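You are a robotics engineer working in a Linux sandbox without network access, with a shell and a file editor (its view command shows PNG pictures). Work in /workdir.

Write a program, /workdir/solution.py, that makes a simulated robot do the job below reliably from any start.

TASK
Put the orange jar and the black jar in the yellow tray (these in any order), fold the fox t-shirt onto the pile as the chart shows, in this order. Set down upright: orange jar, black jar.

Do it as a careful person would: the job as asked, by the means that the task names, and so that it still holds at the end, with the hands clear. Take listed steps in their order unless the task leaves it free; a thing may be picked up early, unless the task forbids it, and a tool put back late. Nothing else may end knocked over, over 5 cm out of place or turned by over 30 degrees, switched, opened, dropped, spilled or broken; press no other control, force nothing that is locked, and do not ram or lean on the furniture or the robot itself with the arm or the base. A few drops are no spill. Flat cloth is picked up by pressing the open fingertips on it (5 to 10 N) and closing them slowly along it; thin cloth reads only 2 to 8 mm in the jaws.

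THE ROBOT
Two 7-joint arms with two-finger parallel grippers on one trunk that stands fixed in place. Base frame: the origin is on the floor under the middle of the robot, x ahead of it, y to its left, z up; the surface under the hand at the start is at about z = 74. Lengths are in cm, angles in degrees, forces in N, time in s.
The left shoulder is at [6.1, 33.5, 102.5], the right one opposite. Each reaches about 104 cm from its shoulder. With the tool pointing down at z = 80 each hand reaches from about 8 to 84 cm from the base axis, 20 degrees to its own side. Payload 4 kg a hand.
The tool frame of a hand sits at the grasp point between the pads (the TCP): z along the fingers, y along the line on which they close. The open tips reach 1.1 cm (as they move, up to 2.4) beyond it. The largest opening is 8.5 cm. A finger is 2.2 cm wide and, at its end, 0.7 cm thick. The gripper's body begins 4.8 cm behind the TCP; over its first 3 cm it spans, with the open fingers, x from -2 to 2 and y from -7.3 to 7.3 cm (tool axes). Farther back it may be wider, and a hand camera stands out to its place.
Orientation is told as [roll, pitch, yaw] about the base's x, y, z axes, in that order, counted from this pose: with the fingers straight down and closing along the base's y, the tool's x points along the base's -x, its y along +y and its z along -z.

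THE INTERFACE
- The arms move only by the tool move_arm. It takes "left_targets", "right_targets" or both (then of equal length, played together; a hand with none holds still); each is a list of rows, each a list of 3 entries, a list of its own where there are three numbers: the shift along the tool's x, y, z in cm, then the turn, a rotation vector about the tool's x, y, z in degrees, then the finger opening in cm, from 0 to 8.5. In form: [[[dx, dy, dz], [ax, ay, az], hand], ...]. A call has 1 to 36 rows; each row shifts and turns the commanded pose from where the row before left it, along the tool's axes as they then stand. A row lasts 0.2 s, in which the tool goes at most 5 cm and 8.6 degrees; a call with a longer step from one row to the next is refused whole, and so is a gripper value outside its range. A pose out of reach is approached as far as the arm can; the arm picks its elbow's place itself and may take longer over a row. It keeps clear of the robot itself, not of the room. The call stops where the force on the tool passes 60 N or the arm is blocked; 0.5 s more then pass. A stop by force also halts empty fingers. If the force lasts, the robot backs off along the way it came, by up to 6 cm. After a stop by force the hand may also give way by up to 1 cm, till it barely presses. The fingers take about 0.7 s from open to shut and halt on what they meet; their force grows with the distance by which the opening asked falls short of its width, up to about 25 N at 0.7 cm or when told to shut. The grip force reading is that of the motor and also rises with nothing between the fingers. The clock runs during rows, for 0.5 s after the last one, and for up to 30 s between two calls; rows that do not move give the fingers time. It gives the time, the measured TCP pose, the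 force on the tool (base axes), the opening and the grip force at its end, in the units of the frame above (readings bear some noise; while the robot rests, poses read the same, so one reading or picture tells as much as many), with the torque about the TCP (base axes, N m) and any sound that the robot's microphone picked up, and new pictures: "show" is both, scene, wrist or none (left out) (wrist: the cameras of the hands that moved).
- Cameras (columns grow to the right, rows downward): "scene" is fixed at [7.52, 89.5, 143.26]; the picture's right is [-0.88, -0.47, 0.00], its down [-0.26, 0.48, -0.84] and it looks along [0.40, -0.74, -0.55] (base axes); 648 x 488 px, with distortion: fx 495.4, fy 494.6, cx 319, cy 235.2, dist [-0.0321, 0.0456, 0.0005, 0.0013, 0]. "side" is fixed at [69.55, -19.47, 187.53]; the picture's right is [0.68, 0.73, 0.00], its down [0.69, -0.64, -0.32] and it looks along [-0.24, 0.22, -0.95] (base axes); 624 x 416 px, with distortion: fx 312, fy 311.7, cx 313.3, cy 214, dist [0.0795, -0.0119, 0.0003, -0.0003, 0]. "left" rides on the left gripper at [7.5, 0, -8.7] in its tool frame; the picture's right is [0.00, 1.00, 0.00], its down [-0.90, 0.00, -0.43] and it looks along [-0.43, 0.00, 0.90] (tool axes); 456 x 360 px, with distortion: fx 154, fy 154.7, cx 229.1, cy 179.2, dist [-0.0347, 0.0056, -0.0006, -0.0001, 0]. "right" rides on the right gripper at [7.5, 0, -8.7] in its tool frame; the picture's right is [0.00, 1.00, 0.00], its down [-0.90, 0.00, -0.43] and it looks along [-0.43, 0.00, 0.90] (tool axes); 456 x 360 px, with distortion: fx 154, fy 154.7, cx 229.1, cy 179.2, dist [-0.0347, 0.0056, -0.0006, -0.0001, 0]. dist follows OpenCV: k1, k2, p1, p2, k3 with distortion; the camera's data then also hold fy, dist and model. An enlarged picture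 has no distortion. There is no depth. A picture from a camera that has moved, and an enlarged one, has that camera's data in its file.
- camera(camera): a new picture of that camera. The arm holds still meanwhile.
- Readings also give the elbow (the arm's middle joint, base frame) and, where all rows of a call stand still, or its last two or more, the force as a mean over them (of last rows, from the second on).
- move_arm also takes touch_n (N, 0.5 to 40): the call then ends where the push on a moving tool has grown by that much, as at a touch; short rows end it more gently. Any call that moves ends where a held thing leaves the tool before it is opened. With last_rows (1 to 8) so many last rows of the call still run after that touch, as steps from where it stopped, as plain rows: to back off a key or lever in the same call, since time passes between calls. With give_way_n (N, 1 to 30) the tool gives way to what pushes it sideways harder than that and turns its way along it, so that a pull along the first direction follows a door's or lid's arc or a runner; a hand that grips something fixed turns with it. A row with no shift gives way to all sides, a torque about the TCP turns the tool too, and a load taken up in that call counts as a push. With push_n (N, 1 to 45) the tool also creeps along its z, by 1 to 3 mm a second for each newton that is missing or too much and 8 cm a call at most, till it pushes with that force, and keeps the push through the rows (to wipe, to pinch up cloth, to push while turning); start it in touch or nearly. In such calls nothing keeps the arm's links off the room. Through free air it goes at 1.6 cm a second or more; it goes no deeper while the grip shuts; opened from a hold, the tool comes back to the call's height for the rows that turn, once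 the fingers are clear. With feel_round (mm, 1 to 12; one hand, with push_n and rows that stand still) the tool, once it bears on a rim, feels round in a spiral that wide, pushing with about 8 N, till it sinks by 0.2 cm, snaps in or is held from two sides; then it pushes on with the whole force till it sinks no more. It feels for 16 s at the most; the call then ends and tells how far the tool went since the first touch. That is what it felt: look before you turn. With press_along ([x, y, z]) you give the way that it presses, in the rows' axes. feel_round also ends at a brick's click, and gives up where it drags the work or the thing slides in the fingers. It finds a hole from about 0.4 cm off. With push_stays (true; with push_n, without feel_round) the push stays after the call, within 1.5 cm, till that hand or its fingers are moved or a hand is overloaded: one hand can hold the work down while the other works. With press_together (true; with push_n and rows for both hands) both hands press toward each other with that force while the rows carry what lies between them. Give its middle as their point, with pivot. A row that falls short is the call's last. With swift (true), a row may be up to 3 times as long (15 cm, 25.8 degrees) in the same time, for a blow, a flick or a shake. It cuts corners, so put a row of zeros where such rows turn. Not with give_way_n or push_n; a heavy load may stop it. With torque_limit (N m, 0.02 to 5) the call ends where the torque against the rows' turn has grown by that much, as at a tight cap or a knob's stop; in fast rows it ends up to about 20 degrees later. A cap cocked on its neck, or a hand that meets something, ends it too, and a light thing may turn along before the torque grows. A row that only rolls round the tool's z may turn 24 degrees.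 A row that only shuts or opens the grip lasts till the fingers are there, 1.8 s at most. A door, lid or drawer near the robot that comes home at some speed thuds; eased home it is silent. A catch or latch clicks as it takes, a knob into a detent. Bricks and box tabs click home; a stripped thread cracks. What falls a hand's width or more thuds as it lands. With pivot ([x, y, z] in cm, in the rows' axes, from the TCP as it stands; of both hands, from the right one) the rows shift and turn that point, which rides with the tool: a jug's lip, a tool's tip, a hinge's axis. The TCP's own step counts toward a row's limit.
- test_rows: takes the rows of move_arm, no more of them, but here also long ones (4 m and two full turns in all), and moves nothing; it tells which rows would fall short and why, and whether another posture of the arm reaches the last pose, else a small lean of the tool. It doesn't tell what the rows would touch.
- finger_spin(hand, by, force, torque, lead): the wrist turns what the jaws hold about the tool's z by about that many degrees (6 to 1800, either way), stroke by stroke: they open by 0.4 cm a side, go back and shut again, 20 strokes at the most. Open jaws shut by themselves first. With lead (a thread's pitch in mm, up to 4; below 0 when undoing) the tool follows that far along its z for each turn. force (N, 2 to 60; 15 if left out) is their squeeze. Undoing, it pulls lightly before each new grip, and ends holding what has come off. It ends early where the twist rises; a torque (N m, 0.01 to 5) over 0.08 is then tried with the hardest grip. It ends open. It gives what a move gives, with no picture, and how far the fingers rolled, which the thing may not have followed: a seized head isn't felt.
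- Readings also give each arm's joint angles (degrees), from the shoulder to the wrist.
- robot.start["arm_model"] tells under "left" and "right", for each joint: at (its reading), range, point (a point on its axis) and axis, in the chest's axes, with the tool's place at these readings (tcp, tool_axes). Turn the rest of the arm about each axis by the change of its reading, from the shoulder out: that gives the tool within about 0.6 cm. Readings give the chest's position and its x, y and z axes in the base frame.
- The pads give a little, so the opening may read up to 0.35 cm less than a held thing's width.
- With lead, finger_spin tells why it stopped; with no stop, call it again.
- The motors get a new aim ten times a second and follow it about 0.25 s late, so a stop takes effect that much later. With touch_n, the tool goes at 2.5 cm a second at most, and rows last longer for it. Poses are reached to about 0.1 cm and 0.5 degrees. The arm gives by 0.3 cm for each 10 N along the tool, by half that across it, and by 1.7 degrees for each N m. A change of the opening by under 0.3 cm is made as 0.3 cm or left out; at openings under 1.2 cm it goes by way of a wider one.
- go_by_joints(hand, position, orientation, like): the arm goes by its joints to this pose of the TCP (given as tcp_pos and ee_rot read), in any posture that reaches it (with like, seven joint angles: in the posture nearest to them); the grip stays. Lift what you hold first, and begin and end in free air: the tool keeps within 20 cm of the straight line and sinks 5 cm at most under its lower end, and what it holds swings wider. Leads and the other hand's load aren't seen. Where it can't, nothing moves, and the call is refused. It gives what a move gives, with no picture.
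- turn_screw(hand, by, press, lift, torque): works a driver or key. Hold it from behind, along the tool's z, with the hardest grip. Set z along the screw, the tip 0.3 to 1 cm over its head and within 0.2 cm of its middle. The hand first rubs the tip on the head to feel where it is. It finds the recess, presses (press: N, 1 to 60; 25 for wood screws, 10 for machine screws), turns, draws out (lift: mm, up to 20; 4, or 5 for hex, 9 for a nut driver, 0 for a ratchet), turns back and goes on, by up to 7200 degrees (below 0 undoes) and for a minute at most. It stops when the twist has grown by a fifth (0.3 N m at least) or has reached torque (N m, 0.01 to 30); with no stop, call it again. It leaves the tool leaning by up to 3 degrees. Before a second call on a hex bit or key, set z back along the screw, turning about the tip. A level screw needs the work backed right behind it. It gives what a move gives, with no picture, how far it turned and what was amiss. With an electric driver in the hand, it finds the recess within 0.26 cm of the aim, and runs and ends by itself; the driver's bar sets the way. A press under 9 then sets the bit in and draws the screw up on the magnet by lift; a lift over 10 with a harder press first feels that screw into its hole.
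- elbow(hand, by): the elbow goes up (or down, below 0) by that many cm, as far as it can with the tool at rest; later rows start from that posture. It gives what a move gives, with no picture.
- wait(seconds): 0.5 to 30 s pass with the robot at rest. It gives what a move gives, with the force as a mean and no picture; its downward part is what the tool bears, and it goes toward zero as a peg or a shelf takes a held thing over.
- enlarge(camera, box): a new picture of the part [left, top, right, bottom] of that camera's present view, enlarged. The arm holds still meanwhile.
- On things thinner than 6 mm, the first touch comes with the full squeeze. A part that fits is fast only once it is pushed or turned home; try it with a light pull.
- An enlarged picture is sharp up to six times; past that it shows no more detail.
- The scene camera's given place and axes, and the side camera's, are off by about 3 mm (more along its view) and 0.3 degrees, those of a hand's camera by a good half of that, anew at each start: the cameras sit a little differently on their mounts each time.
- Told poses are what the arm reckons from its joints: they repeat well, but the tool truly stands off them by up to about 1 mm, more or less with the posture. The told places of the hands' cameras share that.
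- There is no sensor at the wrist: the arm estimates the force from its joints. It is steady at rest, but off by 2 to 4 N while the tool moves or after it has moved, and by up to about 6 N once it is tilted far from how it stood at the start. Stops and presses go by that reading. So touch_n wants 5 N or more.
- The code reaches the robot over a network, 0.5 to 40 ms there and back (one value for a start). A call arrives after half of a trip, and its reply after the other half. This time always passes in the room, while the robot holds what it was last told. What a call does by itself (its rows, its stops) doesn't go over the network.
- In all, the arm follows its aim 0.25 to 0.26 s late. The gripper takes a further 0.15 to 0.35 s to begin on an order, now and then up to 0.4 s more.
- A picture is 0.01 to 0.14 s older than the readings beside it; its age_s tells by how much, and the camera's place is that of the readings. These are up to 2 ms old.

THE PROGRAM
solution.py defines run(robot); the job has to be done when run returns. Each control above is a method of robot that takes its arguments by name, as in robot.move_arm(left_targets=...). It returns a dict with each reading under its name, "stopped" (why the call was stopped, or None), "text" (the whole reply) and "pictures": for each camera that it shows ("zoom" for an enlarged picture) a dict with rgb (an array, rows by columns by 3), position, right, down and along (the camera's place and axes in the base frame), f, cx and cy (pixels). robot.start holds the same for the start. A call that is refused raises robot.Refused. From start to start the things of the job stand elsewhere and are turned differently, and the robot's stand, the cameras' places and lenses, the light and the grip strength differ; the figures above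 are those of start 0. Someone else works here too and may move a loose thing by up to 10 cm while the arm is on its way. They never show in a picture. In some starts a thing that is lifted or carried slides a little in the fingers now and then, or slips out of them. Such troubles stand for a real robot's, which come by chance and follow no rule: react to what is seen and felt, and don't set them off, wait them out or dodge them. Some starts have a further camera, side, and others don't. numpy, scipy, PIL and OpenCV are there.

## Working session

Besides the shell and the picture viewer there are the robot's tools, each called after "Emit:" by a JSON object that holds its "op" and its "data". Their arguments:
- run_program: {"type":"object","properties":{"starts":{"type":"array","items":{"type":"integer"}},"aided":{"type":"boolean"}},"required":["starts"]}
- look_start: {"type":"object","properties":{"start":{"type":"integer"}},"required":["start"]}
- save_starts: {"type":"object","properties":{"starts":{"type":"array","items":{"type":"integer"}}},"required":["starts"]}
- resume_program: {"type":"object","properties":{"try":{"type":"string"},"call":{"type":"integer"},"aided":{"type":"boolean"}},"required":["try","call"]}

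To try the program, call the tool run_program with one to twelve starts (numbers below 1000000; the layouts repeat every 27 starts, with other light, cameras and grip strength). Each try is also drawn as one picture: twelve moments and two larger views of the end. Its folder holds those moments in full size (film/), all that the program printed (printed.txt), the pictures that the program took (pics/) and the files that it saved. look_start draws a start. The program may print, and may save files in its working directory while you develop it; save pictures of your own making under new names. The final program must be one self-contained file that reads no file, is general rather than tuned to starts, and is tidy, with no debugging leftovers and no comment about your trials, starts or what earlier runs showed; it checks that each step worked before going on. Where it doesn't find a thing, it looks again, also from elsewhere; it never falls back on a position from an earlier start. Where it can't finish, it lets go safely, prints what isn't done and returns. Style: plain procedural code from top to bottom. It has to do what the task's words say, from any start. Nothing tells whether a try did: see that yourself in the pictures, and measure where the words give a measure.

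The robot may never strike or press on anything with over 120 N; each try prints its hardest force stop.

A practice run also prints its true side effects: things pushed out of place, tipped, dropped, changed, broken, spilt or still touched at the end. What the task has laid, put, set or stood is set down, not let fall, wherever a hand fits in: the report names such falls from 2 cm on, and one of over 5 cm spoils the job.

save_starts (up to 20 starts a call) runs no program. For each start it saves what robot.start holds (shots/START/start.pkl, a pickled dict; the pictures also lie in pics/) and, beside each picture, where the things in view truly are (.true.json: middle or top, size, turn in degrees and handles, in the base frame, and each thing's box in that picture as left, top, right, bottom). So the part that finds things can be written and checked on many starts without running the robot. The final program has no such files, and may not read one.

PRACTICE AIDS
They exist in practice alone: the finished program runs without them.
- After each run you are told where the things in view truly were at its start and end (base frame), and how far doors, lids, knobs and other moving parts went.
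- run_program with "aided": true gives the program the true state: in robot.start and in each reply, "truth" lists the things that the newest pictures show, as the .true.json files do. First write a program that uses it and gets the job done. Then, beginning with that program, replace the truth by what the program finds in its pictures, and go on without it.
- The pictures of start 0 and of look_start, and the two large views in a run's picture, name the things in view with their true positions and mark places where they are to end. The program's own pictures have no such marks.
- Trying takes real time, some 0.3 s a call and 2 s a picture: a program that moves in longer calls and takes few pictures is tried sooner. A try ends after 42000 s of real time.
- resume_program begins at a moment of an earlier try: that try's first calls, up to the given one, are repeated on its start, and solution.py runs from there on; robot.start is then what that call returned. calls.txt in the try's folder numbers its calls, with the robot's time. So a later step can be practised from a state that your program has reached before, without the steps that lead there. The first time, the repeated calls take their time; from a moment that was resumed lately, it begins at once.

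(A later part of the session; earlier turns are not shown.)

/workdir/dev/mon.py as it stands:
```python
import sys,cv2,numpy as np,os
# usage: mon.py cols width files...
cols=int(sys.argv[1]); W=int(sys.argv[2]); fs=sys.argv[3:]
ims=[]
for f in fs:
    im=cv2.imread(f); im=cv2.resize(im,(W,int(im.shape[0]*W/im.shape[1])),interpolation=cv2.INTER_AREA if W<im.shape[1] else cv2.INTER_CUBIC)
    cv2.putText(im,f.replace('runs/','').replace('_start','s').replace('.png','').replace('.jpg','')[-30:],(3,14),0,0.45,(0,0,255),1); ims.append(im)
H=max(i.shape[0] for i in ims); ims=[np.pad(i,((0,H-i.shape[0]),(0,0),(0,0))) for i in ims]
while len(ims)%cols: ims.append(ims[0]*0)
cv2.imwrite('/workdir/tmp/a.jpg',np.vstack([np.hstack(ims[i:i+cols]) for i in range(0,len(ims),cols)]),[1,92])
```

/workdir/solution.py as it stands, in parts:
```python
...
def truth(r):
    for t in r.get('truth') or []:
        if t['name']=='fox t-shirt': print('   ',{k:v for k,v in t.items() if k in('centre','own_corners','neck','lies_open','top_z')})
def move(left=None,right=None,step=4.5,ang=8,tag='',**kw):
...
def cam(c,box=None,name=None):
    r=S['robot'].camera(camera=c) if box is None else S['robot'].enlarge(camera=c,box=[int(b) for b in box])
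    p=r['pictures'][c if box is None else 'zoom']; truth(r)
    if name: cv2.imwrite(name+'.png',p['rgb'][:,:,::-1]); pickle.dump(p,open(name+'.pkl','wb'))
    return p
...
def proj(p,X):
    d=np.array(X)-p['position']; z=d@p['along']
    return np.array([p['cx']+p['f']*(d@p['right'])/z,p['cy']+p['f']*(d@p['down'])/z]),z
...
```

View /workdir/tmp/a.jpg

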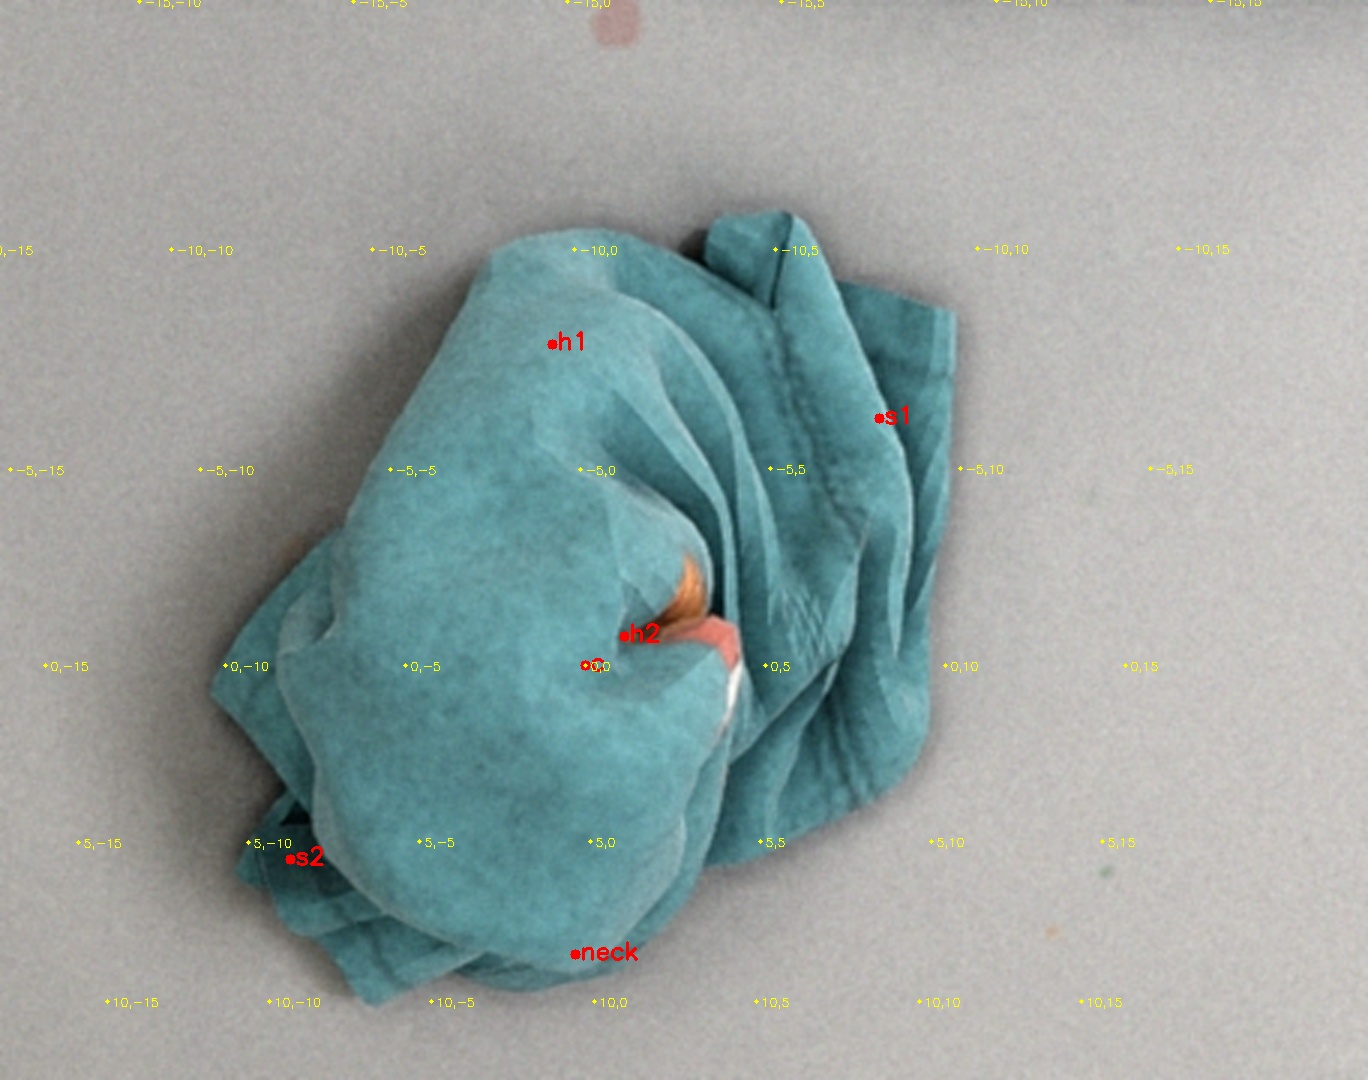

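```bash
cd /workdir; mkdir -p src; cat > src/a_motion.py <<'E'
import cv2
import numpy as np
from scipy import ndimage, optimize
from scipy.spatial.transform import Rotation

HANDS = ("left", "right")
TABLE = 74.0
SHOULDER = {"left": np.array([6.1, 33.5, 102.5]), "right": np.array([6.1, -33.5, 102.5])}
UPPER_ARM, FOREARM, HAND_LENGTH = 42.1, 31.4, 31.0

state = {}


class Unfinished(Exception):
    """A step of the job could not be done."""


# ---------------------------------------------------------------- geometry

def unit(degrees):
    return np.array([np.cos(np.radians(degrees)), np.sin(np.radians(degrees))])


def bearing(vector):
    return float(np.degrees(np.arctan2(vector[1], vector[0])))


def wrap(degrees, period=360.0):
    return (degrees + period / 2) % period - period / 2


def norm(vector):
    return float(np.linalg.norm(vector))


def at(xy, height):
    """The point over xy at a height above the table."""
    return np.array([xy[0], xy[1], TABLE + height])


def to_world(frame, local):
    """A frame is (x, y, angle) on the table; local points are (along, to the left)."""
    return np.asarray(frame[:2]) + np.asarray(local, float) @ np.array([unit(frame[2]), unit(frame[2] + 90)])


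def to_local(frame, points):
    return (np.asarray(points, float)[..., :2] - frame[:2]) @ np.array([unit(frame[2]), unit(frame[2] + 90)]).T


# ---------------------------------------------------------------- arms
# A pose is [x, y, z, heading, lean x, lean y, opening]. The heading is the side on which
# the hand's camera sits; the lean tilts the fingers from straight down, in degrees.

def tool_axes(pose):
    x = unit(pose[3])
    upright = np.array([[x[0], x[1], 0], [x[1], -x[0], 0], [0, 0, -1]])
    return Rotation.from_rotvec([pose[5], -pose[4], 0], degrees=True).as_matrix() @ upright


def outward(hand, point):
    return bearing(np.asarray(point)[:2] - SHOULDER[hand][:2])


def wrist_of(pose):
    return pose[:3] - HAND_LENGTH * tool_axes(pose)[:, 2]


def strain(hand, pose):
    """Above zero where the arm would be too stretched or its wrist too bent."""
    line = wrist_of(pose) - SHOULDER[hand]
    span = norm(line)
    if span > 71.5:
        return span - 71.5 + 10
    slope = np.arcsin(line[2] / span)
    slope -= np.arccos(np.clip((span ** 2 + FOREARM ** 2 - UPPER_ARM ** 2) / (2 * span * FOREARM), -1, 1))
    forearm = np.append(unit(bearing(line)) * np.cos(slope), np.sin(slope))
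    return (np.degrees(np.arccos(forearm @ tool_axes(pose)[:, 2])) - 112) / 10


def make_pose(hand, point, heading, opening, lean=(0, 0)):
    """A pose at the point, leaning outward as much as the arm needs to get there."""
    for extra in range(0, 100, 2):
        pose = np.array([*point, heading, *(np.asarray(lean) + extra * unit(outward(hand, point))), opening], float)
        if strain(hand, pose) <= 0:
            break
    centre = outward(hand, wrist_of(pose))
    pose[3] = centre + wrap(heading - centre)
    return pose


def measured_pose(hand):
    reading = state["reading"]
    axes = Rotation.from_euler("xyz", reading[hand + "_ee_rot"], degrees=True).as_matrix() * [-1, 1, -1]
    lean = unit(bearing(axes[:, 2])) * np.degrees(np.arccos(np.clip(-axes[2, 2], -1, 1)))
    heading = bearing(Rotation.from_rotvec([-lean[1], lean[0], 0], degrees=True).apply(axes[:, 0]))
    pose = np.array([*reading[hand + "_tcp_pos"], heading, *lean, state["opening"][hand]])
    roll = reading[hand + "_joint angles"][6] * (1 if hand == "right" else -1)
    centre = outward(hand, wrist_of(pose)) + roll
    pose[3] = centre + wrap(heading - centre)
    return pose


def pose_of(hand):
    return state["aim"][hand].copy()


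def width_of(hand):
    return state["reading"][hand + "_width"]


def changed(pose, shift=(0, 0, 0), opening=None):
    pose = pose.copy()
    pose[:3] += shift
    if opening is not None:
        pose[6] = opening
    return pose


def move(ways, pace=4.8, **options):
    """Takes each hand through its poses, at most pace cm a row; the hands keep in step."""
    ways = {hand: np.atleast_2d(way) for hand, way in ways.items()}
    legs = max(len(way) for way in ways.values())
    paces = np.broadcast_to(pace, legs)
    if paces.max() > 5:
        options["swift"] = True
    track = {hand: [pose_of(hand)] for hand in ways}
    for leg in range(legs):
        ends = {hand: way[min(leg, len(way) - 1)] for hand, way in ways.items()}
        count = 1
        for hand, end in ends.items():
            gap = end - track[hand][-1]
            turn = np.hypot(gap[3], norm(gap[4:6])) + 0.4 * min(abs(gap[3]), norm(gap[4:6]))
            count = max(count, int(np.ceil(max(norm(gap[:3]) / paces[leg], turn / (16 if paces[leg] > 5 else 8.4)))))
        for hand, end in ends.items():
            track[hand] += [changed(pose, opening=end[6]) for pose in np.linspace(track[hand][-1], end, count + 1)[1:]]
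    rows = {hand: [] for hand in ways}
    for hand, poses in track.items():
        axes = [tool_axes(pose) for pose in poses]
        for i in range(len(poses) - 1):
            shift = axes[i].T @ (poses[i + 1][:3] - poses[i][:3])
            turn = Rotation.from_matrix(axes[i].T @ axes[i + 1]).as_rotvec(degrees=True)
            rows[hand].append([shift.tolist(), turn.tolist(), float(poses[i + 1][6])])
    for first in range(0, len(rows[hand]), 36):
        targets = {hand + "_targets": part[first:first + 36] for hand, part in rows.items()}
        state["reading"] = state["robot"].move_arm(**targets, **options)
        if state["reading"]["stopped"]:
            break
    arrived = not state["reading"]["stopped"]
    for hand in ways:
        end = track[hand][-1]
        state["opening"][hand] = end[6]
        actual = measured_pose(hand)
        miss = norm(actual[:3] - end[:3]) + 0.1 * norm(actual[3:6] - end[3:6])
        slack = 1.0 if end[2] < TABLE + 3.2 else 0.22
        state["aim"][hand] = end if miss < slack and not state["reading"]["stopped"] else actual
        arrived = arrived and miss < 1.5
    log_move(ways, track)  #DBG
    return arrived


def tip_height(pose):
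    """How far the lowest fingertip corner lies under the TCP."""
    reach = 2.4 - 5.7 * (1 - np.sqrt(1 - ((pose[6] / 2 - 0.55) / 5.7) ** 2))
    x, y, z = tool_axes(pose)[2]
    return -z * reach + 1.1 * abs(x) + (pose[6] / 2 + 0.7) * abs(y)


def tips_at(pose, height):
    pose = pose.copy()
    pose[2] = TABLE + height + tip_height(pose)
    return pose


def begin(robot):
    state.clear()
    state.update(robot=robot, reading=robot.start)
    state["opening"] = {hand: min(8.5, robot.start[hand + "_width"]) for hand in HANDS}
    state["opening"] = {hand: w if robot.start[hand + "_grip_force"] < 5 else 0 for hand, w in state["opening"].items()}  #DBG
    state["aim"] = {hand: measured_pose(hand) for hand in HANDS}


E
cat > dev/dbg.py <<'E'
import time, pickle, os, re
T0=time.time()
LOG=open('log.txt','a')
def START():
    return int(re.search(r'start(\d+)',os.getcwd()).group(1))
def log(*a):
    a=[np.round(x,2).tolist() if isinstance(x,(np.ndarray,np.floating,float)) else x for x in a]
    print(f"[{time.time()-T0:.0f}s t={state['reading']['t']}]",*a,file=LOG,flush=True)
def log_truth(r):
    for t in r.get('truth') or []:
        state.setdefault('truth',{})[t['name']]=t
        if t['name']=='fox t-shirt':
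            s=str([t[k] for k in('own_corners','neck','lies_open','top_z') if k in t])
            if s!=state.get('lastt'): log('    TRUE',s)
            state['lastt']=s
def log_move(ways,track):
    r=state['reading']
    log('  mv',' | '.join(f"{h[0]} {np.round(track[h][-1],1).tolist()} err{np.round((measured_pose(h)-track[h][-1])[:6],1).tolist()} F{r[h+'_ft_force']} w{r[h+'_width']} j{[round(j) for j in r[h+'_joint angles']]}" for h in ways).replace(', ',','),'n',len(track[list(ways)[0]])-1,(r['stopped'] or '')[:90])
    log_truth(r)
def save_pic(p,name):
    state['npic']=state.get('npic',0)+1
    name=f"p{state['npic']:02d}_{name}"
    if isinstance(p,dict):
        cv2.imwrite(name+'.jpg',p['rgb'][:,:,::-1]); pickle.dump(p,open(name+'.pkl','wb'))
    else: cv2.imwrite(name+'.png',p[:,:,::-1] if p.ndim==3 else p)
    log('  pic',name)
def snap(c,name,box=None):
    r=state['robot'].camera(camera=c) if box is None else state['robot'].enlarge(camera=c,box=[int(b) for b in box])
    p=r['pictures'][c if box is None else 'zoom']; log_truth(r); save_pic(p,name+'_'+c); return p
def watch(name,point,size=40,cams=('scene','side')):
    for c in cams:
        if c not in state.setdefault('fixedcam',{}): state['fixedcam'][c]=state['robot'].camera(camera=c)['pictures'][c]
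        p=state['fixedcam'][c]; d=np.array(point)-p['position']; z=d@p['along']; H,W=p['rgb'].shape[:2]
        u=p['cx']+p['f']*(d@p['right'])/z; v=p['cy']+p['f']*(d@p['down'])/z; b=min(size*p['f']/z,H/2); a=b*W/H
        u=np.clip(u,a,W-a); v=np.clip(v,b,H-b)
        snap(c,name,[u-a,v-b,u+a,v+b])
E
cat > dev/e3.py <<'E'
def pinch(poses,press=0.15):
    move({h:[tips_at(p,1.5),tips_at(p,-press)] for h,p in poses.items()},pace=[4.8,0.9])
    move({h:[tips_at(changed(p,opening=w),-press) for w in np.linspace(p[6],0,6)[1:]] for h,p in poses.items()})
def run(robot):
    begin(robot); log_truth(robot.start); T=state['truth']; s=START()
    t=T['fox t-shirt']; c=np.array(t['centre']); a=bearing(np.array(t['neck'])-c); H=np.array([c[0],c[1],a])
    y0=T['yellow tray']['centre'][1]-37; x0=c[0]-42
    var=(s//27)%4
    g1=to_world(H,[-7.8,8.2]); g2=to_world(H,[9.8,-5.2])
    if s%27 in (6,14):
        pl=make_pose('left',at(g1,2.3),a+[135,90,45,135][var],4.0); pr=make_pose('right',at(g2,2.3),a+[-30,-75,-120,-30][var],4.0)
        if s%27==14: pl=make_pose('left',at(g1,2.3),a+[-45,90,45,0][var],4.0)
        move({'left':make_pose('left',at(g1,22),pl[3],4),'right':make_pose('right',at(g2,22),pr[3],4)},pace=10)
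        pinch({'left':pl,'right':pr})
        snap('left','pinch'); snap('right','pinch')
        m=(g1+g2)/2; m2=np.array([60,y0])
        move({'left':[make_pose('left',at(g1+[-2,2],10),pl[3],0),make_pose('left',at(m+[-10,21],32),pl[3]-a-45,0),make_pose('left',at(m2+[0,23],50),pl[3]-a-45,0)],
              'right':[make_pose('right',at(g2+[-2,-2],10),pr[3],0),make_pose('right',at(m+[-10,-21],32),pr[3]-a-40,0),make_pose('right',at(m2+[0,-23],50),pr[3]-a-40,0)]})
        watch('hang',at(m2,30)); snap('left','hang'); snap('right','hang')
        hl,hr=pose_of('left')[3],pose_of('right')[3]
        move({h:[make_pose(h,at([x,y0+dy],z),hd,0) for x,z in((x0+40,44),(x0+22,18),(x0+6,4))] for h,dy,hd in(('left',23,hl),('right',-23,hr))})
        move({h:changed(pose_of(h),opening=4) for h in HANDS})
        move({'left':make_pose('left',at([35,y0+30],30),hl,8.5),'right':[make_pose('right',at([x0+6,y0-23],14),hr,4),make_pose('right',at([35,y0],44),0,8.5,(15,0))]},pace=10)
    else:
        pr=make_pose('right',at(g1,2.3),a+[135,90,45,150][var],4.0)
        move({'left':make_pose('left',at([35,y0+45],30),-90,8.5,(10,-70)),'right':make_pose('right',at(g1,22),pr[3],4)},pace=10)
        pinch({'right':pr}); snap('right','pinch')
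        move({'right':[make_pose('right',at(g1,20),pr[3],0),make_pose('right',at(g1+[-8,5],50),90,0),make_pose('right',at([55,y0],65),90,0)]})
        watch('hang',at([55,y0],35)); snap('left','hang')
        move({'right':[make_pose('right',at([x,y],z),90,0) for x,y,z in((x0+40,y0+10,55),(x0+22,y0,22),(x0+3,y0-10,4))]})
        move({'right':changed(pose_of('right'),opening=4)})
        move({'right':[changed(pose_of('right'),(0,0,10)),make_pose('right',at([35,y0],44),0,8.5,(15,0))]},pace=10)
    snap('right','top',[98,0,358,205]); watch('end',at([50,y0],0))
    for i in range(3):
        state['reading']=robot.wait(seconds=1); log('wait')
E
cat src/a_motion.py dev/dbg.py dev/e3.py > solution.py
```

```text
(no output)
```

Emit:
{"op": "run_program", "data": {"starts": [6,33,60,14,41,68,95,15,42,69,96,13], "aided": true}}

```text
start 6: the program ran to its end; ended at 31 s after 21 calls; force stops 0; side effects: none; picture: runs/006_start6/film.png
truly, at the start (base frame, cm): orange jar middle [38.2, 62.0, 76.6], turned -103.0 degrees; jar tray top [58.1, 49.7, 74.4], turned -119.0 degrees; black jar middle [42.5, 51.2, 76.6], turned -103.0 degrees; fox t-shirt middle [73.4, -16.1, 77.6], its own corners (two of the hem, then the upper outer ends) [[66.0, -13.2, 74.2], [73.2, -14.8, 74.2], [74.5, -26.4, 74.1], [71.3, -6.4, 74.1]], the middle of its top edge [80.6, -20.3, 74.5], 19% lying open; yellow tray middle [58.1, 49.7, 75.2], turned -119.0 degrees; folded shirt middle [42.2, -24.4, 77.1], turned -86.0 degrees; folded shirt middle [43.4, -23.7, 75.0], turned -89.0 degrees
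truly, at the end (base frame, cm): orange jar middle [38.2, 62.0, 76.6], turned -103.0 degrees; jar tray top [58.1, 49.7, 74.4], turned -119.0 degrees; black jar middle [42.5, 51.2, 76.6], turned -103.0 degrees; fox t-shirt middle [43.7, 6.6, 74.7], its own corners (two of the hem, then the upper outer ends) [[53.4, 27.2, 74.2], [60.2, -1.4, 74.2], [43.2, -14.2, 75.0], [30.4, 24.0, 75.2]], the middle of its top edge [50.5, 9.5, 74.6], 57% lying open; yellow tray middle [58.1, 49.7, 75.2], turned -119.0 degrees

start 33: the program ran to its end; ended at 32 s after 21 calls; force stops 0; side effects: none; picture: runs/006_start33/film.png
truly, at the start (base frame, cm): orange jar middle [38.2, 62.0, 76.6], turned -103.0 degrees; jar tray top [58.1, 49.7, 74.4], turned -119.0 degrees; black jar middle [42.5, 51.2, 76.6], turned -103.0 degrees; fox t-shirt middle [73.4, -16.1, 77.6], its own corners (two of the hem, then the upper outer ends) [[66.0, -13.2, 74.2], [73.2, -14.8, 74.2], [74.5, -26.4, 74.1], [71.3, -6.3, 74.1]], the middle of its top edge [80.6, -20.2, 74.5], 19% lying open; folded shirt middle [42.2, -24.3, 77.1], turned -86.0 degrees; yellow tray middle [58.1, 49.7, 75.2], turned -119.0 degrees; folded shirt middle [43.4, -23.7, 75.0], turned -89.0 degrees
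truly, at the end (base frame, cm): orange jar middle [38.2, 62.0, 76.6], turned -103.0 degrees; jar tray top [58.1, 49.7, 74.4], turned -119.0 degrees; black jar middle [42.5, 51.2, 76.6], turned -103.0 degrees; fox t-shirt middle [43.4, 8.2, 74.7], its own corners (two of the hem, then the upper outer ends) [[51.8, 27.4, 74.2], [62.4, -1.2, 74.2], [43.9, -14.0, 75.4], [31.8, 28.6, 74.2]], the middle of its top edge [48.8, 11.0, 74.6], 59% lying open; yellow tray middle [58.1, 49.7, 75.2], turned -119.0 degrees

start 60: the program ran to its end; ended at 50 s after 23 calls; force stops 0; side effects: none; picture: runs/006_start60/film.png
truly, at the start (base frame, cm): orange jar middle [38.2, 62.0, 76.6], turned -103.0 degrees; jar tray top [58.1, 49.7, 74.4], turned -119.0 degrees; black jar middle [42.5, 51.2, 76.6], turned -103.0 degrees; fox t-shirt middle [73.4, -16.1, 77.6], its own corners (two of the hem, then the upper outer ends) [[66.0, -13.2, 74.2], [73.2, -14.8, 74.2], [74.5, -26.4, 74.1], [71.3, -6.4, 74.1]], the middle of its top edge [80.6, -20.3, 74.5], 19% lying open; yellow tray middle [58.1, 49.7, 75.2], turned -119.0 degrees; folded shirt middle [42.2, -24.4, 77.1], turned -86.0 degrees; folded shirt middle [43.4, -23.7, 75.0], turned -89.0 degrees
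truly, at the end (base frame, cm): orange jar middle [38.2, 62.0, 76.6], turned -103.0 degrees; jar tray top [58.1, 49.7, 74.4], turned -119.0 degrees; black jar middle [42.5, 51.2, 76.6], turned -103.0 degrees; fox t-shirt middle [63.0, 38.1, 77.3], its own corners (two of the hem, then the upper outer ends) [[70.4, 44.8, 74.8], [65.7, 35.4, 74.1], [69.0, 31.4, 74.2], [63.5, 37.8, 83.8]], the middle of its top edge [64.5, 44.4, 78.2], 18% lying open; yellow tray middle [58.1, 49.7, 75.2], turned -119.0 degrees

start 14: the program ran to its end; ended at 27 s after 21 calls; force stops 0; side effects: none; picture: runs/006_start14/film.png
truly, at the start (base frame, cm): orange jar middle [40.4, 58.6, 76.6], turned -80.0 degrees; jar tray top [56.9, 51.0, 74.4], turned -86.0 degrees; black jar middle [46.1, 52.2, 76.6], turned -102.0 degrees; fox t-shirt middle [70.7, -23.5, 77.6], its own corners (two of the hem, then the upper outer ends) [[62.8, -23.4, 74.2], [70.0, -22.4, 74.2], [75.3, -32.8, 74.1], [65.3, -15.1, 74.1]], the middle of its top edge [78.9, -24.9, 74.5], 19% lying open; yellow tray middle [56.9, 51.0, 75.2], turned -86.0 degrees; folded shirt middle [44.5, -17.5, 77.1], turned -75.0 degrees; folded shirt middle [45.5, -16.2, 75.0], turned -78.0 degrees
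truly, at the end (base frame, cm): orange jar middle [40.4, 58.6, 76.6], turned -80.0 degrees; jar tray top [56.9, 51.0, 74.4], turned -86.0 degrees; black jar middle [46.1, 52.2, 76.6], turned -102.0 degrees; fox t-shirt middle [40.1, 8.3, 74.7], its own corners (two of the hem, then the upper outer ends) [[50.5, 28.0, 74.2], [58.8, -0.2, 74.2], [39.9, -8.7, 76.2], [26.3, 26.4, 73.6]], the middle of its top edge [46.5, 11.4, 74.6], 56% lying open; yellow tray middle [56.9, 51.0, 75.2], turned -86.0 degrees

start 41: the program ran to its end; ended at 28 s after 21 calls; force stops 1, the hardest at 184 N; side effects: none; picture: runs/006_start41/film.png
truly, at the start (base frame, cm): orange jar middle [40.4, 58.6, 76.6], turned -80.0 degrees; jar tray top [56.9, 51.0, 74.4], turned -86.0 degrees; black jar middle [46.1, 52.2, 76.6], turned -102.0 degrees; fox t-shirt middle [70.7, -23.5, 77.6], its own corners (two of the hem, then the upper outer ends) [[62.8, -23.4, 74.2], [70.0, -22.4, 74.2], [75.3, -32.8, 74.1], [65.3, -15.1, 74.1]], the middle of its top edge [78.9, -24.9, 74.5], 19% lying open; folded shirt middle [44.5, -17.5, 77.1], turned -75.0 degrees; yellow tray middle [56.9, 51.0, 75.2], turned -86.0 degrees; folded shirt middle [45.5, -16.2, 75.0], turned -78.0 degrees
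truly, at the end (base frame, cm): orange jar middle [40.4, 58.6, 76.6], turned -80.0 degrees; jar tray top [56.9, 51.0, 74.4], turned -86.0 degrees; black jar middle [46.1, 52.2, 76.6], turned -102.0 degrees; fox t-shirt middle [42.4, 11.7, 74.8], its own corners (two of the hem, then the upper outer ends) [[49.7, 26.0, 74.2], [56.1, 0.5, 74.2], [43.5, -7.2, 77.5], [35.4, 34.4, 74.2]], the middle of its top edge [47.8, 14.5, 74.6], 55% lying open; yellow tray middle [56.9, 51.0, 75.2], turned -86.0 degrees

start 68: the program ran to its end; ended at 39 s after 22 calls; force stops 0; side effects: none; picture: runs/006_start68/film.png
truly, at the start (base frame, cm): orange jar middle [40.4, 58.6, 76.6], turned -80.0 degrees; jar tray top [56.9, 51.0, 74.4], turned -86.0 degrees; black jar middle [46.1, 52.2, 76.6], turned -102.0 degrees; fox t-shirt middle [70.7, -23.5, 77.6], its own corners (two of the hem, then the upper outer ends) [[62.8, -23.4, 74.2], [70.0, -22.4, 74.2], [75.3, -32.8, 74.1], [65.3, -15.1, 74.1]], the middle of its top edge [78.9, -24.9, 74.5], 19% lying open; folded shirt middle [44.5, -17.5, 77.1], turned -75.0 degrees; yellow tray middle [56.9, 51.0, 75.2], turned -86.0 degrees; folded shirt middle [45.5, -16.2, 75.0], turned -78.0 degrees
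truly, at the end (base frame, cm): orange jar middle [40.4, 58.6, 76.6], turned -80.0 degrees; jar tray top [56.9, 51.0, 74.4], turned -86.0 degrees; black jar middle [46.1, 52.2, 76.6], turned -102.0 degrees; fox t-shirt middle [38.7, 26.5, 75.2], its own corners (two of the hem, then the upper outer ends) [[51.1, 31.8, 74.2], [44.1, 4.9, 75.1], [24.7, 21.7, 71.1], [34.5, 39.4, 75.6]], the middle of its top edge [44.8, 23.8, 74.6], 47% lying open; yellow tray middle [56.9, 51.0, 75.2], turned -86.0 degrees

start 95: the program ran to its end; ended at 32 s after 21 calls; force stops 0; side effects: none; picture: runs/006_start95/film.png
truly, at the start (base frame, cm): orange jar middle [40.4, 58.6, 76.6], turned -80.0 degrees; jar tray top [56.9, 51.0, 74.4], turned -86.0 degrees; black jar middle [46.0, 52.2, 76.6], turned -102.0 degrees; fox t-shirt middle [70.7, -23.5, 77.6], its own corners (two of the hem, then the upper outer ends) [[62.8, -23.3, 74.2], [70.0, -22.4, 74.2], [75.3, -32.8, 74.1], [65.3, -15.1, 74.1]], the middle of its top edge [78.9, -24.9, 74.5], 19% lying open; yellow tray middle [56.9, 51.0, 75.2], turned -86.0 degrees; folded shirt middle [44.5, -17.4, 77.1], turned -75.0 degrees; folded shirt middle [45.5, -16.2, 75.0], turned -78.0 degrees
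truly, at the end (base frame, cm): orange jar middle [40.4, 58.6, 76.6], turned -80.0 degrees; jar tray top [56.9, 51.0, 74.4], turned -86.0 degrees; black jar middle [46.0, 52.2, 76.6], turned -102.0 degrees; fox t-shirt middle [40.2, 6.2, 74.8], its own corners (two of the hem, then the upper outer ends) [[47.7, 27.3, 74.2], [58.2, -0.5, 74.2], [40.1, -8.6, 75.5], [26.1, 19.2, 72.2]], the middle of its top edge [45.0, 9.5, 75.2], 53% lying open; yellow tray middle [56.9, 51.0, 75.2], turned -86.0 degrees

start 15: the program ran to its end; ended at 30 s after 19 calls; force stops 0; side effects: none; picture: runs/006_start15/film.png
truly, at the start (base frame, cm): orange jar middle [34.6, 39.9, 76.6], turned -103.0 degrees; jar tray top [57.6, 38.3, 74.4], turned -109.0 degrees; black jar middle [37.0, 33.2, 76.6], turned -98.0 degrees; fox t-shirt middle [66.4, -47.2, 77.6], its own corners (two of the hem, then the upper outer ends) [[58.5, -47.8, 74.2], [65.6, -46.1, 74.2], [71.9, -56.0, 74.1], [60.2, -39.4, 74.1]], the middle of its top edge [74.7, -47.7, 74.5], 20% lying open; yellow tray middle [57.6, 38.3, 75.2], turned -109.0 degrees; folded shirt middle [39.8, -33.9, 77.1], turned -91.0 degrees; folded shirt middle [40.8, -33.7, 75.0], turned -93.0 degrees
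truly, at the end (base frame, cm): orange jar middle [34.6, 39.9, 76.6], turned -103.0 degrees; jar tray top [57.6, 38.3, 74.4], turned -109.0 degrees; black jar middle [37.0, 33.2, 76.6], turned -98.0 degrees; fox t-shirt middle [41.4, -3.2, 75.8], its own corners (two of the hem, then the upper outer ends) [[44.9, 6.8, 76.8], [53.4, 8.1, 74.2], [54.7, 2.2, 74.2], [27.8, -10.7, 77.5]], the middle of its top edge [46.4, -8.7, 75.9], 31% lying open; yellow tray middle [57.6, 38.3, 75.2], turned -109.0 degrees

start 42: the program ran to its end; ended at 26 s after 19 calls; force stops 0; side effects: none; picture: runs/006_start42/film.png
truly, at the start (base frame, cm): orange jar middle [34.6, 39.9, 76.6], turned -103.0 degrees; jar tray top [57.6, 38.3, 74.4], turned -109.0 degrees; black jar middle [37.0, 33.2, 76.6], turned -98.0 degrees; fox t-shirt middle [66.4, -47.2, 77.6], its own corners (two of the hem, then the upper outer ends) [[58.5, -47.8, 74.2], [65.6, -46.1, 74.2], [71.9, -56.0, 74.1], [60.2, -39.4, 74.1]], the middle of its top edge [74.7, -47.7, 74.5], 20% lying open; yellow tray middle [57.6, 38.3, 75.2], turned -109.0 degrees; folded shirt middle [39.8, -33.9, 77.1], turned -91.0 degrees; folded shirt middle [40.8, -33.7, 75.0], turned -93.0 degrees; folding chart middle [88.8, -0.9, 87.3], turned -83.0 degrees
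truly, at the end (base frame, cm): orange jar middle [34.6, 39.9, 76.6], turned -103.0 degrees; jar tray top [57.6, 38.3, 74.4], turned -109.0 degrees; black jar middle [37.0, 33.2, 76.6], turned -98.0 degrees; fox t-shirt middle [48.7, -0.6, 75.7], its own corners (two of the hem, then the upper outer ends) [[44.1, 4.3, 74.1], [63.6, 0.9, 74.2], [64.2, 11.3, 74.9], [26.0, -7.7, 74.1]], the middle of its top edge [47.3, 4.1, 77.8], 34% lying open; yellow tray middle [57.6, 38.3, 75.2], turned -109.0 degrees

start 69: the program ran to its end; ended at 26 s after 19 calls; force stops 0; side effects: none; picture: runs/006_start69/film.png
truly, at the start (base frame, cm): orange jar middle [34.6, 39.9, 76.6], turned -103.0 degrees; jar tray top [57.6, 38.3, 74.4], turned -109.0 degrees; black jar middle [37.0, 33.2, 76.6], turned -98.0 degrees; fox t-shirt middle [66.4, -47.2, 77.6], its own corners (two of the hem, then the upper outer ends) [[58.5, -47.8, 74.2], [65.6, -46.1, 74.2], [71.9, -55.9, 74.1], [60.2, -39.4, 74.1]], the middle of its top edge [74.7, -47.7, 74.5], 20% lying open; folded shirt middle [39.8, -33.9, 77.1], turned -91.0 degrees; folded shirt middle [40.8, -33.7, 75.0], turned -93.0 degrees; yellow tray middle [57.6, 38.3, 75.2], turned -109.0 degrees
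truly, at the end (base frame, cm): orange jar middle [34.6, 39.9, 76.6], turned -103.0 degrees; jar tray top [57.6, 38.3, 74.4], turned -109.0 degrees; black jar middle [37.0, 33.2, 76.6], turned -98.0 degrees; fox t-shirt middle [44.6, -1.2, 75.7], its own corners (two of the hem, then the upper outer ends) [[43.8, 3.6, 74.2], [57.8, -0.2, 74.2], [58.9, 4.8, 74.1], [27.2, -8.6, 74.1]], the middle of its top edge [43.1, 6.7, 74.2], 35% lying open; yellow tray middle [57.6, 38.3, 75.2], turned -109.0 degrees

start 96: the program ran to its end; ended at 26 s after 19 calls; force stops 0; side effects: none; picture: runs/006_start96/film.png
truly, at the start (base frame, cm): orange jar middle [34.6, 39.9, 76.6], turned -103.0 degrees; jar tray top [57.6, 38.3, 74.4], turned -109.0 degrees; black jar middle [37.0, 33.2, 76.6], turned -98.0 degrees; fox t-shirt middle [66.4, -47.2, 77.6], its own corners (two of the hem, then the upper outer ends) [[58.5, -47.8, 74.2], [65.6, -46.1, 74.2], [71.9, -55.9, 74.1], [60.2, -39.4, 74.1]], the middle of its top edge [74.7, -47.7, 74.5], 20% lying open; yellow tray middle [57.6, 38.3, 75.2], turned -109.0 degrees; folded shirt middle [39.8, -33.9, 77.1], turned -91.0 degrees; folded shirt middle [40.8, -33.7, 75.0], turned -93.0 degrees
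truly, at the end (base frame, cm): orange jar middle [34.6, 39.9, 76.6], turned -103.0 degrees; jar tray top [57.6, 38.3, 74.4], turned -109.0 degrees; black jar middle [37.0, 33.2, 76.6], turned -98.0 degrees; fox t-shirt middle [42.2, -1.0, 75.7], its own corners (two of the hem, then the upper outer ends) [[47.6, 5.3, 79.1], [54.6, 10.5, 74.2], [58.3, 6.2, 75.3], [28.3, -11.0, 76.1]], the middle of its top edge [45.2, -7.1, 75.1], 31% lying open; yellow tray middle [57.6, 38.3, 75.2], turned -109.0 degrees

start 13: the program ran to its end; ended at 32 s after 19 calls; force stops 0; side effects: none; picture: runs/006_start13/film.png
truly, at the start (base frame, cm): orange jar middle [34.4, 46.4, 76.6], turned -99.0 degrees; jar tray top [53.4, 46.4, 74.4], turned -70.0 degrees; black jar middle [41.0, 38.5, 76.6], turned -73.0 degrees; fox t-shirt middle [73.0, -31.1, 77.6], its own corners (two of the hem, then the upper outer ends) [[65.2, -32.1, 74.2], [72.2, -30.0, 74.2], [79.0, -39.6, 74.1], [66.5, -23.5, 74.1]], the middle of its top edge [81.4, -31.2, 74.5], 19% lying open; yellow tray middle [53.4, 46.4, 75.2], turned -70.0 degrees; folded shirt middle [40.2, -37.5, 77.1], turned -94.0 degrees; folded shirt middle [41.2, -37.6, 75.0], turned -96.0 degrees
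truly, at the end (base frame, cm): orange jar middle [34.4, 46.4, 76.6], turned -99.0 degrees; jar tray top [53.4, 46.4, 74.4], turned -70.0 degrees; black jar middle [41.0, 38.5, 76.6], turned -73.0 degrees; fox t-shirt middle [50.1, 7.5, 75.5], its own corners (two of the hem, then the upper outer ends) [[52.1, 14.5, 77.5], [67.3, 17.1, 74.2], [62.5, 17.9, 74.1], [33.6, -3.8, 75.8]], the middle of its top edge [54.2, 1.9, 76.1], 38% lying open; yellow tray middle [53.4, 46.4, 75.2], turned -70.0 degrees
```

```bash
cd /workdir
cd runs; cat 006_start6/log.txt | cut -c1-330; grep -h "stopped" 006_start*/log.txt | cut -c1-420; python3 ../dev/mon.py 4 480 006_start{6,33,14,95,41,68,15,42,69,96,13,60}/p*top*.jpg
```

```text
[0s t=0.0]     TRUE [[[66.0, -13.2, 74.2], [73.2, -14.8, 74.2], [74.5, -26.4, 74.1], [71.3, -6.4, 74.1]], [80.6, -20.3, 74.5], 0.19, 86.5]
[9s t=4.1]   mv l [70.8,-5.1,96.0,104.7,13.7,-8.2,4.0] err[-0.1,0.0,0.0,-0.0,-0.2,0.0] F[1.2,0.4,-2.3] w4.05 j[32,57,8,33,-7,75,-133] | r [79.2,-25.5,96.0,-60.3,11.9,1.3,4.0] err[-0.0,0.0,-0.1,-0.2,-0.3,-0.0] F[-0.3,-0.2,0.5] w3.96 j[16,61,49,29,-45,86,-54] n 16 
[41s t=5.8]   mv l [70.8,-5.1,76.4,104.7,6.9,-4.1,4.0] err[0.0,-0.1,0.3,-0.2,-0.0,-0.4] F[2.7,0.2,2.4] w4.05 j[32,73,8,31,-9,68,-132] | r [79.2,-25.5,76.4,-60.3,6.0,0.6,4.0] err[0.0,-0.1,0.3,-0.0,-0.0,0.1] F[0.0,-0.1,5.1] w4.0 j[17,76,49,34,-50,76,-52] n 6 
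[41s t=5.8]     TRUE [[[66.0, -13.2, 74.2], [73.2, -14.8, 74.2], [74.5, -26.4, 74.1], [71.4, -6.4, 74.1]], [80.6, -20.3, 74.5], 0.19, 86.5]
[495s t=13.8]   mv l [70.8,-5.1,76.4,104.7,6.9,-4.1,0.0] err[0.1,-0.1,0.3,0.1,0.4,-0.4] F[1.3,-0.3,3.4] w0.23 j[32,73,8,31,-8,68,-132] | r [79.2,-25.5,76.3,-60.3,6.0,0.6,0.0] err[0.0,-0.1,0.3,0.1,0.0,-0.1] F[-0.6,-0.8,5.0] w0.16 j[17,76,49,34,-49,76,-51] n 5 
[495s t=13.8]     TRUE [[[66.0, -13.1, 74.2], [73.2, -14.8, 74.2], [75.9, -26.0, 74.1], [71.9, -6.2, 74.1]], [80.7, -20.3, 74.5], 0.19, 86.3]
[498s t=13.8]   pic p01_pinch_left
[499s t=13.8]   pic p02_pinch_right
[596s t=17.6]   mv l [60.0,35.7,124.0,90.0,10.0,0.4,0.0] err[-0.2,-0.3,0.1,-0.3,-0.1,-0.6] F[0.2,-6.9,-0.7] w0.23 j[-1,30,6,29,-5,110,-85] | r [60.0,-10.3,124.0,-70.0,16.5,7.1,0.0] err[-0.1,0.5,-0.0,0.3,-0.4,0.2] F[-0.2,6.7,-0.7] w0.16 j[41,34,59,33,-40,105,-79] n 16 
[596s t=17.6]     TRUE [[[58.4, 26.5, 97.4], [58.8, -2.2, 99.0], [60.4, -9.0, 115.3], [60.6, 35.5, 120.1]], [62.2, 13.6, 109.4], 0.15, 124.5]
[599s t=17.6]     TRUE [[[58.5, 26.6, 97.4], [58.8, -2.1, 98.9], [60.4, -9.0, 115.3], [60.5, 35.5, 120.1]], [62.3, 13.6, 109.4], 0.15, 124.5]
[599s t=17.6]   pic p03_hang_scene
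[601s t=17.6]     TRUE [[[58.6, 26.5, 97.3], [58.8, -2.0, 98.9], [60.4, -9.0, 115.4], [60.5, 35.5, 120.1]], [62.3, 13.6, 109.4], 0.15, 124.5]
[601s t=17.6]   pic p04_hang_side
[602s t=17.6]     TRUE [[[58.8, 26.5, 97.3], [58.9, -1.9, 98.9], [60.4, -9.1, 115.4], [60.5, 35.5, 120.1]], [62.3, 13.6, 109.4], 0.15, 124.5]
[602s t=17.6]   pic p05_hang_left
[603s t=17.6]     TRUE [[[58.8, 26.5, 97.3], [58.9, -1.8, 98.9], [60.4, -9.1, 115.4], [60.5, 35.5, 120.1]], [62.3, 13.6, 109.4], 0.15, 124.5]
[603s t=17.6]   pic p06_hang_right
[675s t=21.2]   mv l [37.4,35.7,78.0,89.7,0.0,0.0,0.0] err[0.1,0.2,-0.0,0.2,0.2,0.2] F[1.9,-9.0,-0.3] w0.23 j[-3,30,4,131,-5,19,-79] | r [37.4,-10.3,78.0,-69.7,0.0,0.0,0.0] err[0.3,0.1,0.0,-0.3,0.6,0.2] F[0.3,8.4,-0.4] w0.16 j[69,44,50,119,-52,42,-56] n 15 
[675s t=21.2]     TRUE [[[57.8, 26.5, 74.2], [58.7, -1.2, 74.7], [43.1, -9.7, 75.1], [39.0, 36.2, 75.0]], [50.2, 13.9, 75.4], 0.56, 78.5]
[705s t=23.1]   mv l [37.5,36.0,78.0,89.9,0.2,0.2,4.0] err[-0.0,0.0,0.0,-0.1,-0.3,0.1] F[1.5,-0.5,-0.4] w4.05 j[-2,31,4,130,-5,19,-79] | r [37.7,-10.2,78.0,-70.0,0.6,0.2,4.0] err[0.0,0.0,0.0,0.1,0.2,-0.0] F[0.5,-0.6,0.4] w4.07 j[69,44,50,119,-52,42,-56] n 1 
[705s t=23.1]     TRUE [[[53.4, 27.2, 74.2], [60.2, -1.4, 74.2], [43.1, -14.2, 75.1], [30.4, 24.0, 75.2]], [50.5, 9.5, 74.6], 0.57, 78.2]
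[733s t=26.0]   mv l [35.0,42.7,104.0,89.7,0.0,0.0,8.5] err[0.1,0.1,-0.1,0.3,0.2,0.3] F[1.5,-0.6,-0.1] w8.51 j[-8,1,11,107,0,72,-71] | r [35.0,12.7,118.0,0.0,15.0,0.0,8.5] err[0.2,-0.3,-0.2,-0.1,-0.3,-0.6] F[0.3,0.5,0.8] w8.51 j[87,33,53,48,-16,100,-46] n 8 
[733s t=26.0]     TRUE [[[53.4, 27.2, 74.2], [60.2, -1.4, 74.2], [43.2, -14.2, 75.0], [30.4, 24.0, 75.2]], [50.5, 9.5, 74.6], 0.57, 78.2]
[733s t=26.0]   pic p07_top_right
[734s t=26.0]   pic p08_end_scene
[735s t=26.0]   pic p09_end_side
[739s t=27.5] wait
[742s t=29.0] wait
[746s t=30.5] wait
[509s t=18.6]   mv l [34.7,37.0,78.0,44.8,0.0,0.0,0.0] err[2.8,0.7,2.3,0.1,-0.4,0.6] F[-2.0,-1.8,-1.3] w0.33 j[-4,27,6,129,-5,25,-32] | r [34.7,-9.0,78.0,-114.6,0.0,0.0,0.0] err[3.2,-0.3,2.5,-0.5,0.3,0.2] F[-0.9,0.7,-0.9] w0.2 j[75,45,59,116,-52,50,-101] n 15 stopped in row 15 (right hand): the force on the tool passed its limit at 184 N (the readi
[850s t=36.9]   mv l [37.4,35.7,78.0,-0.8,0.0,0.0,0.0] err[25.7,1.1,27.7,1.0,10.8,1.6] F[-1.5,-1.0,0.6] w0.28 j[-7,29,-7,67,5,73,1] | r [37.4,-10.3,78.0,200.1,0.0,0.0,0.0] err[25.9,-1.1,27.8,-191.7,13.2,3.5] F[-0.9,0.7,0.8] w0.0 j[28,32,13,62,-6,73,-8] n 94 stopped in row 30 (right hand): the held thing left the tool; the commanded pose is now th
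```

View /workdir/tmp/a.jpg

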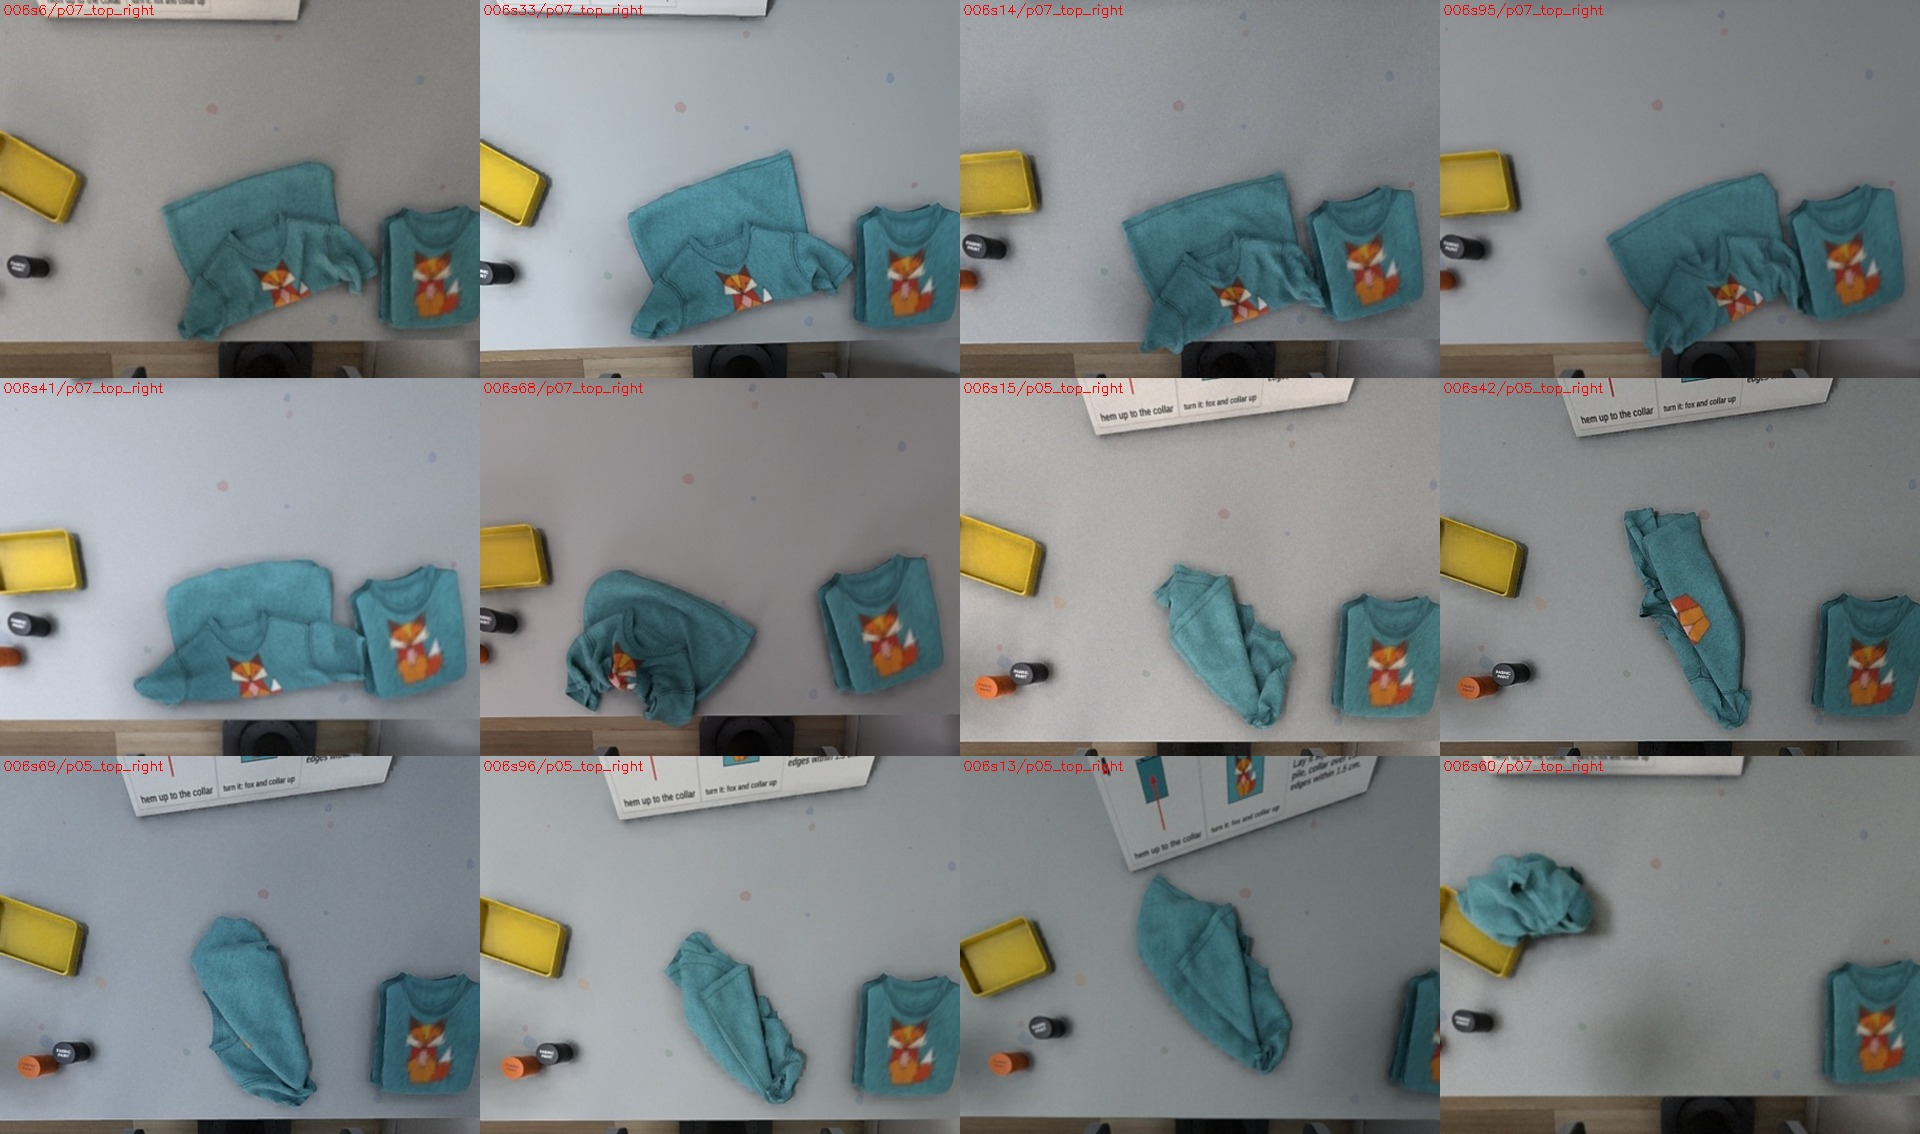

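```bash
cd /workdir
cd runs; python3 ../dev/mon.py 4 480 006_start{6,33}/p0[1-4]*.jpg 006_start{15,42,69,13}/p0[24]*.jpg
```

```text
(no output)
```

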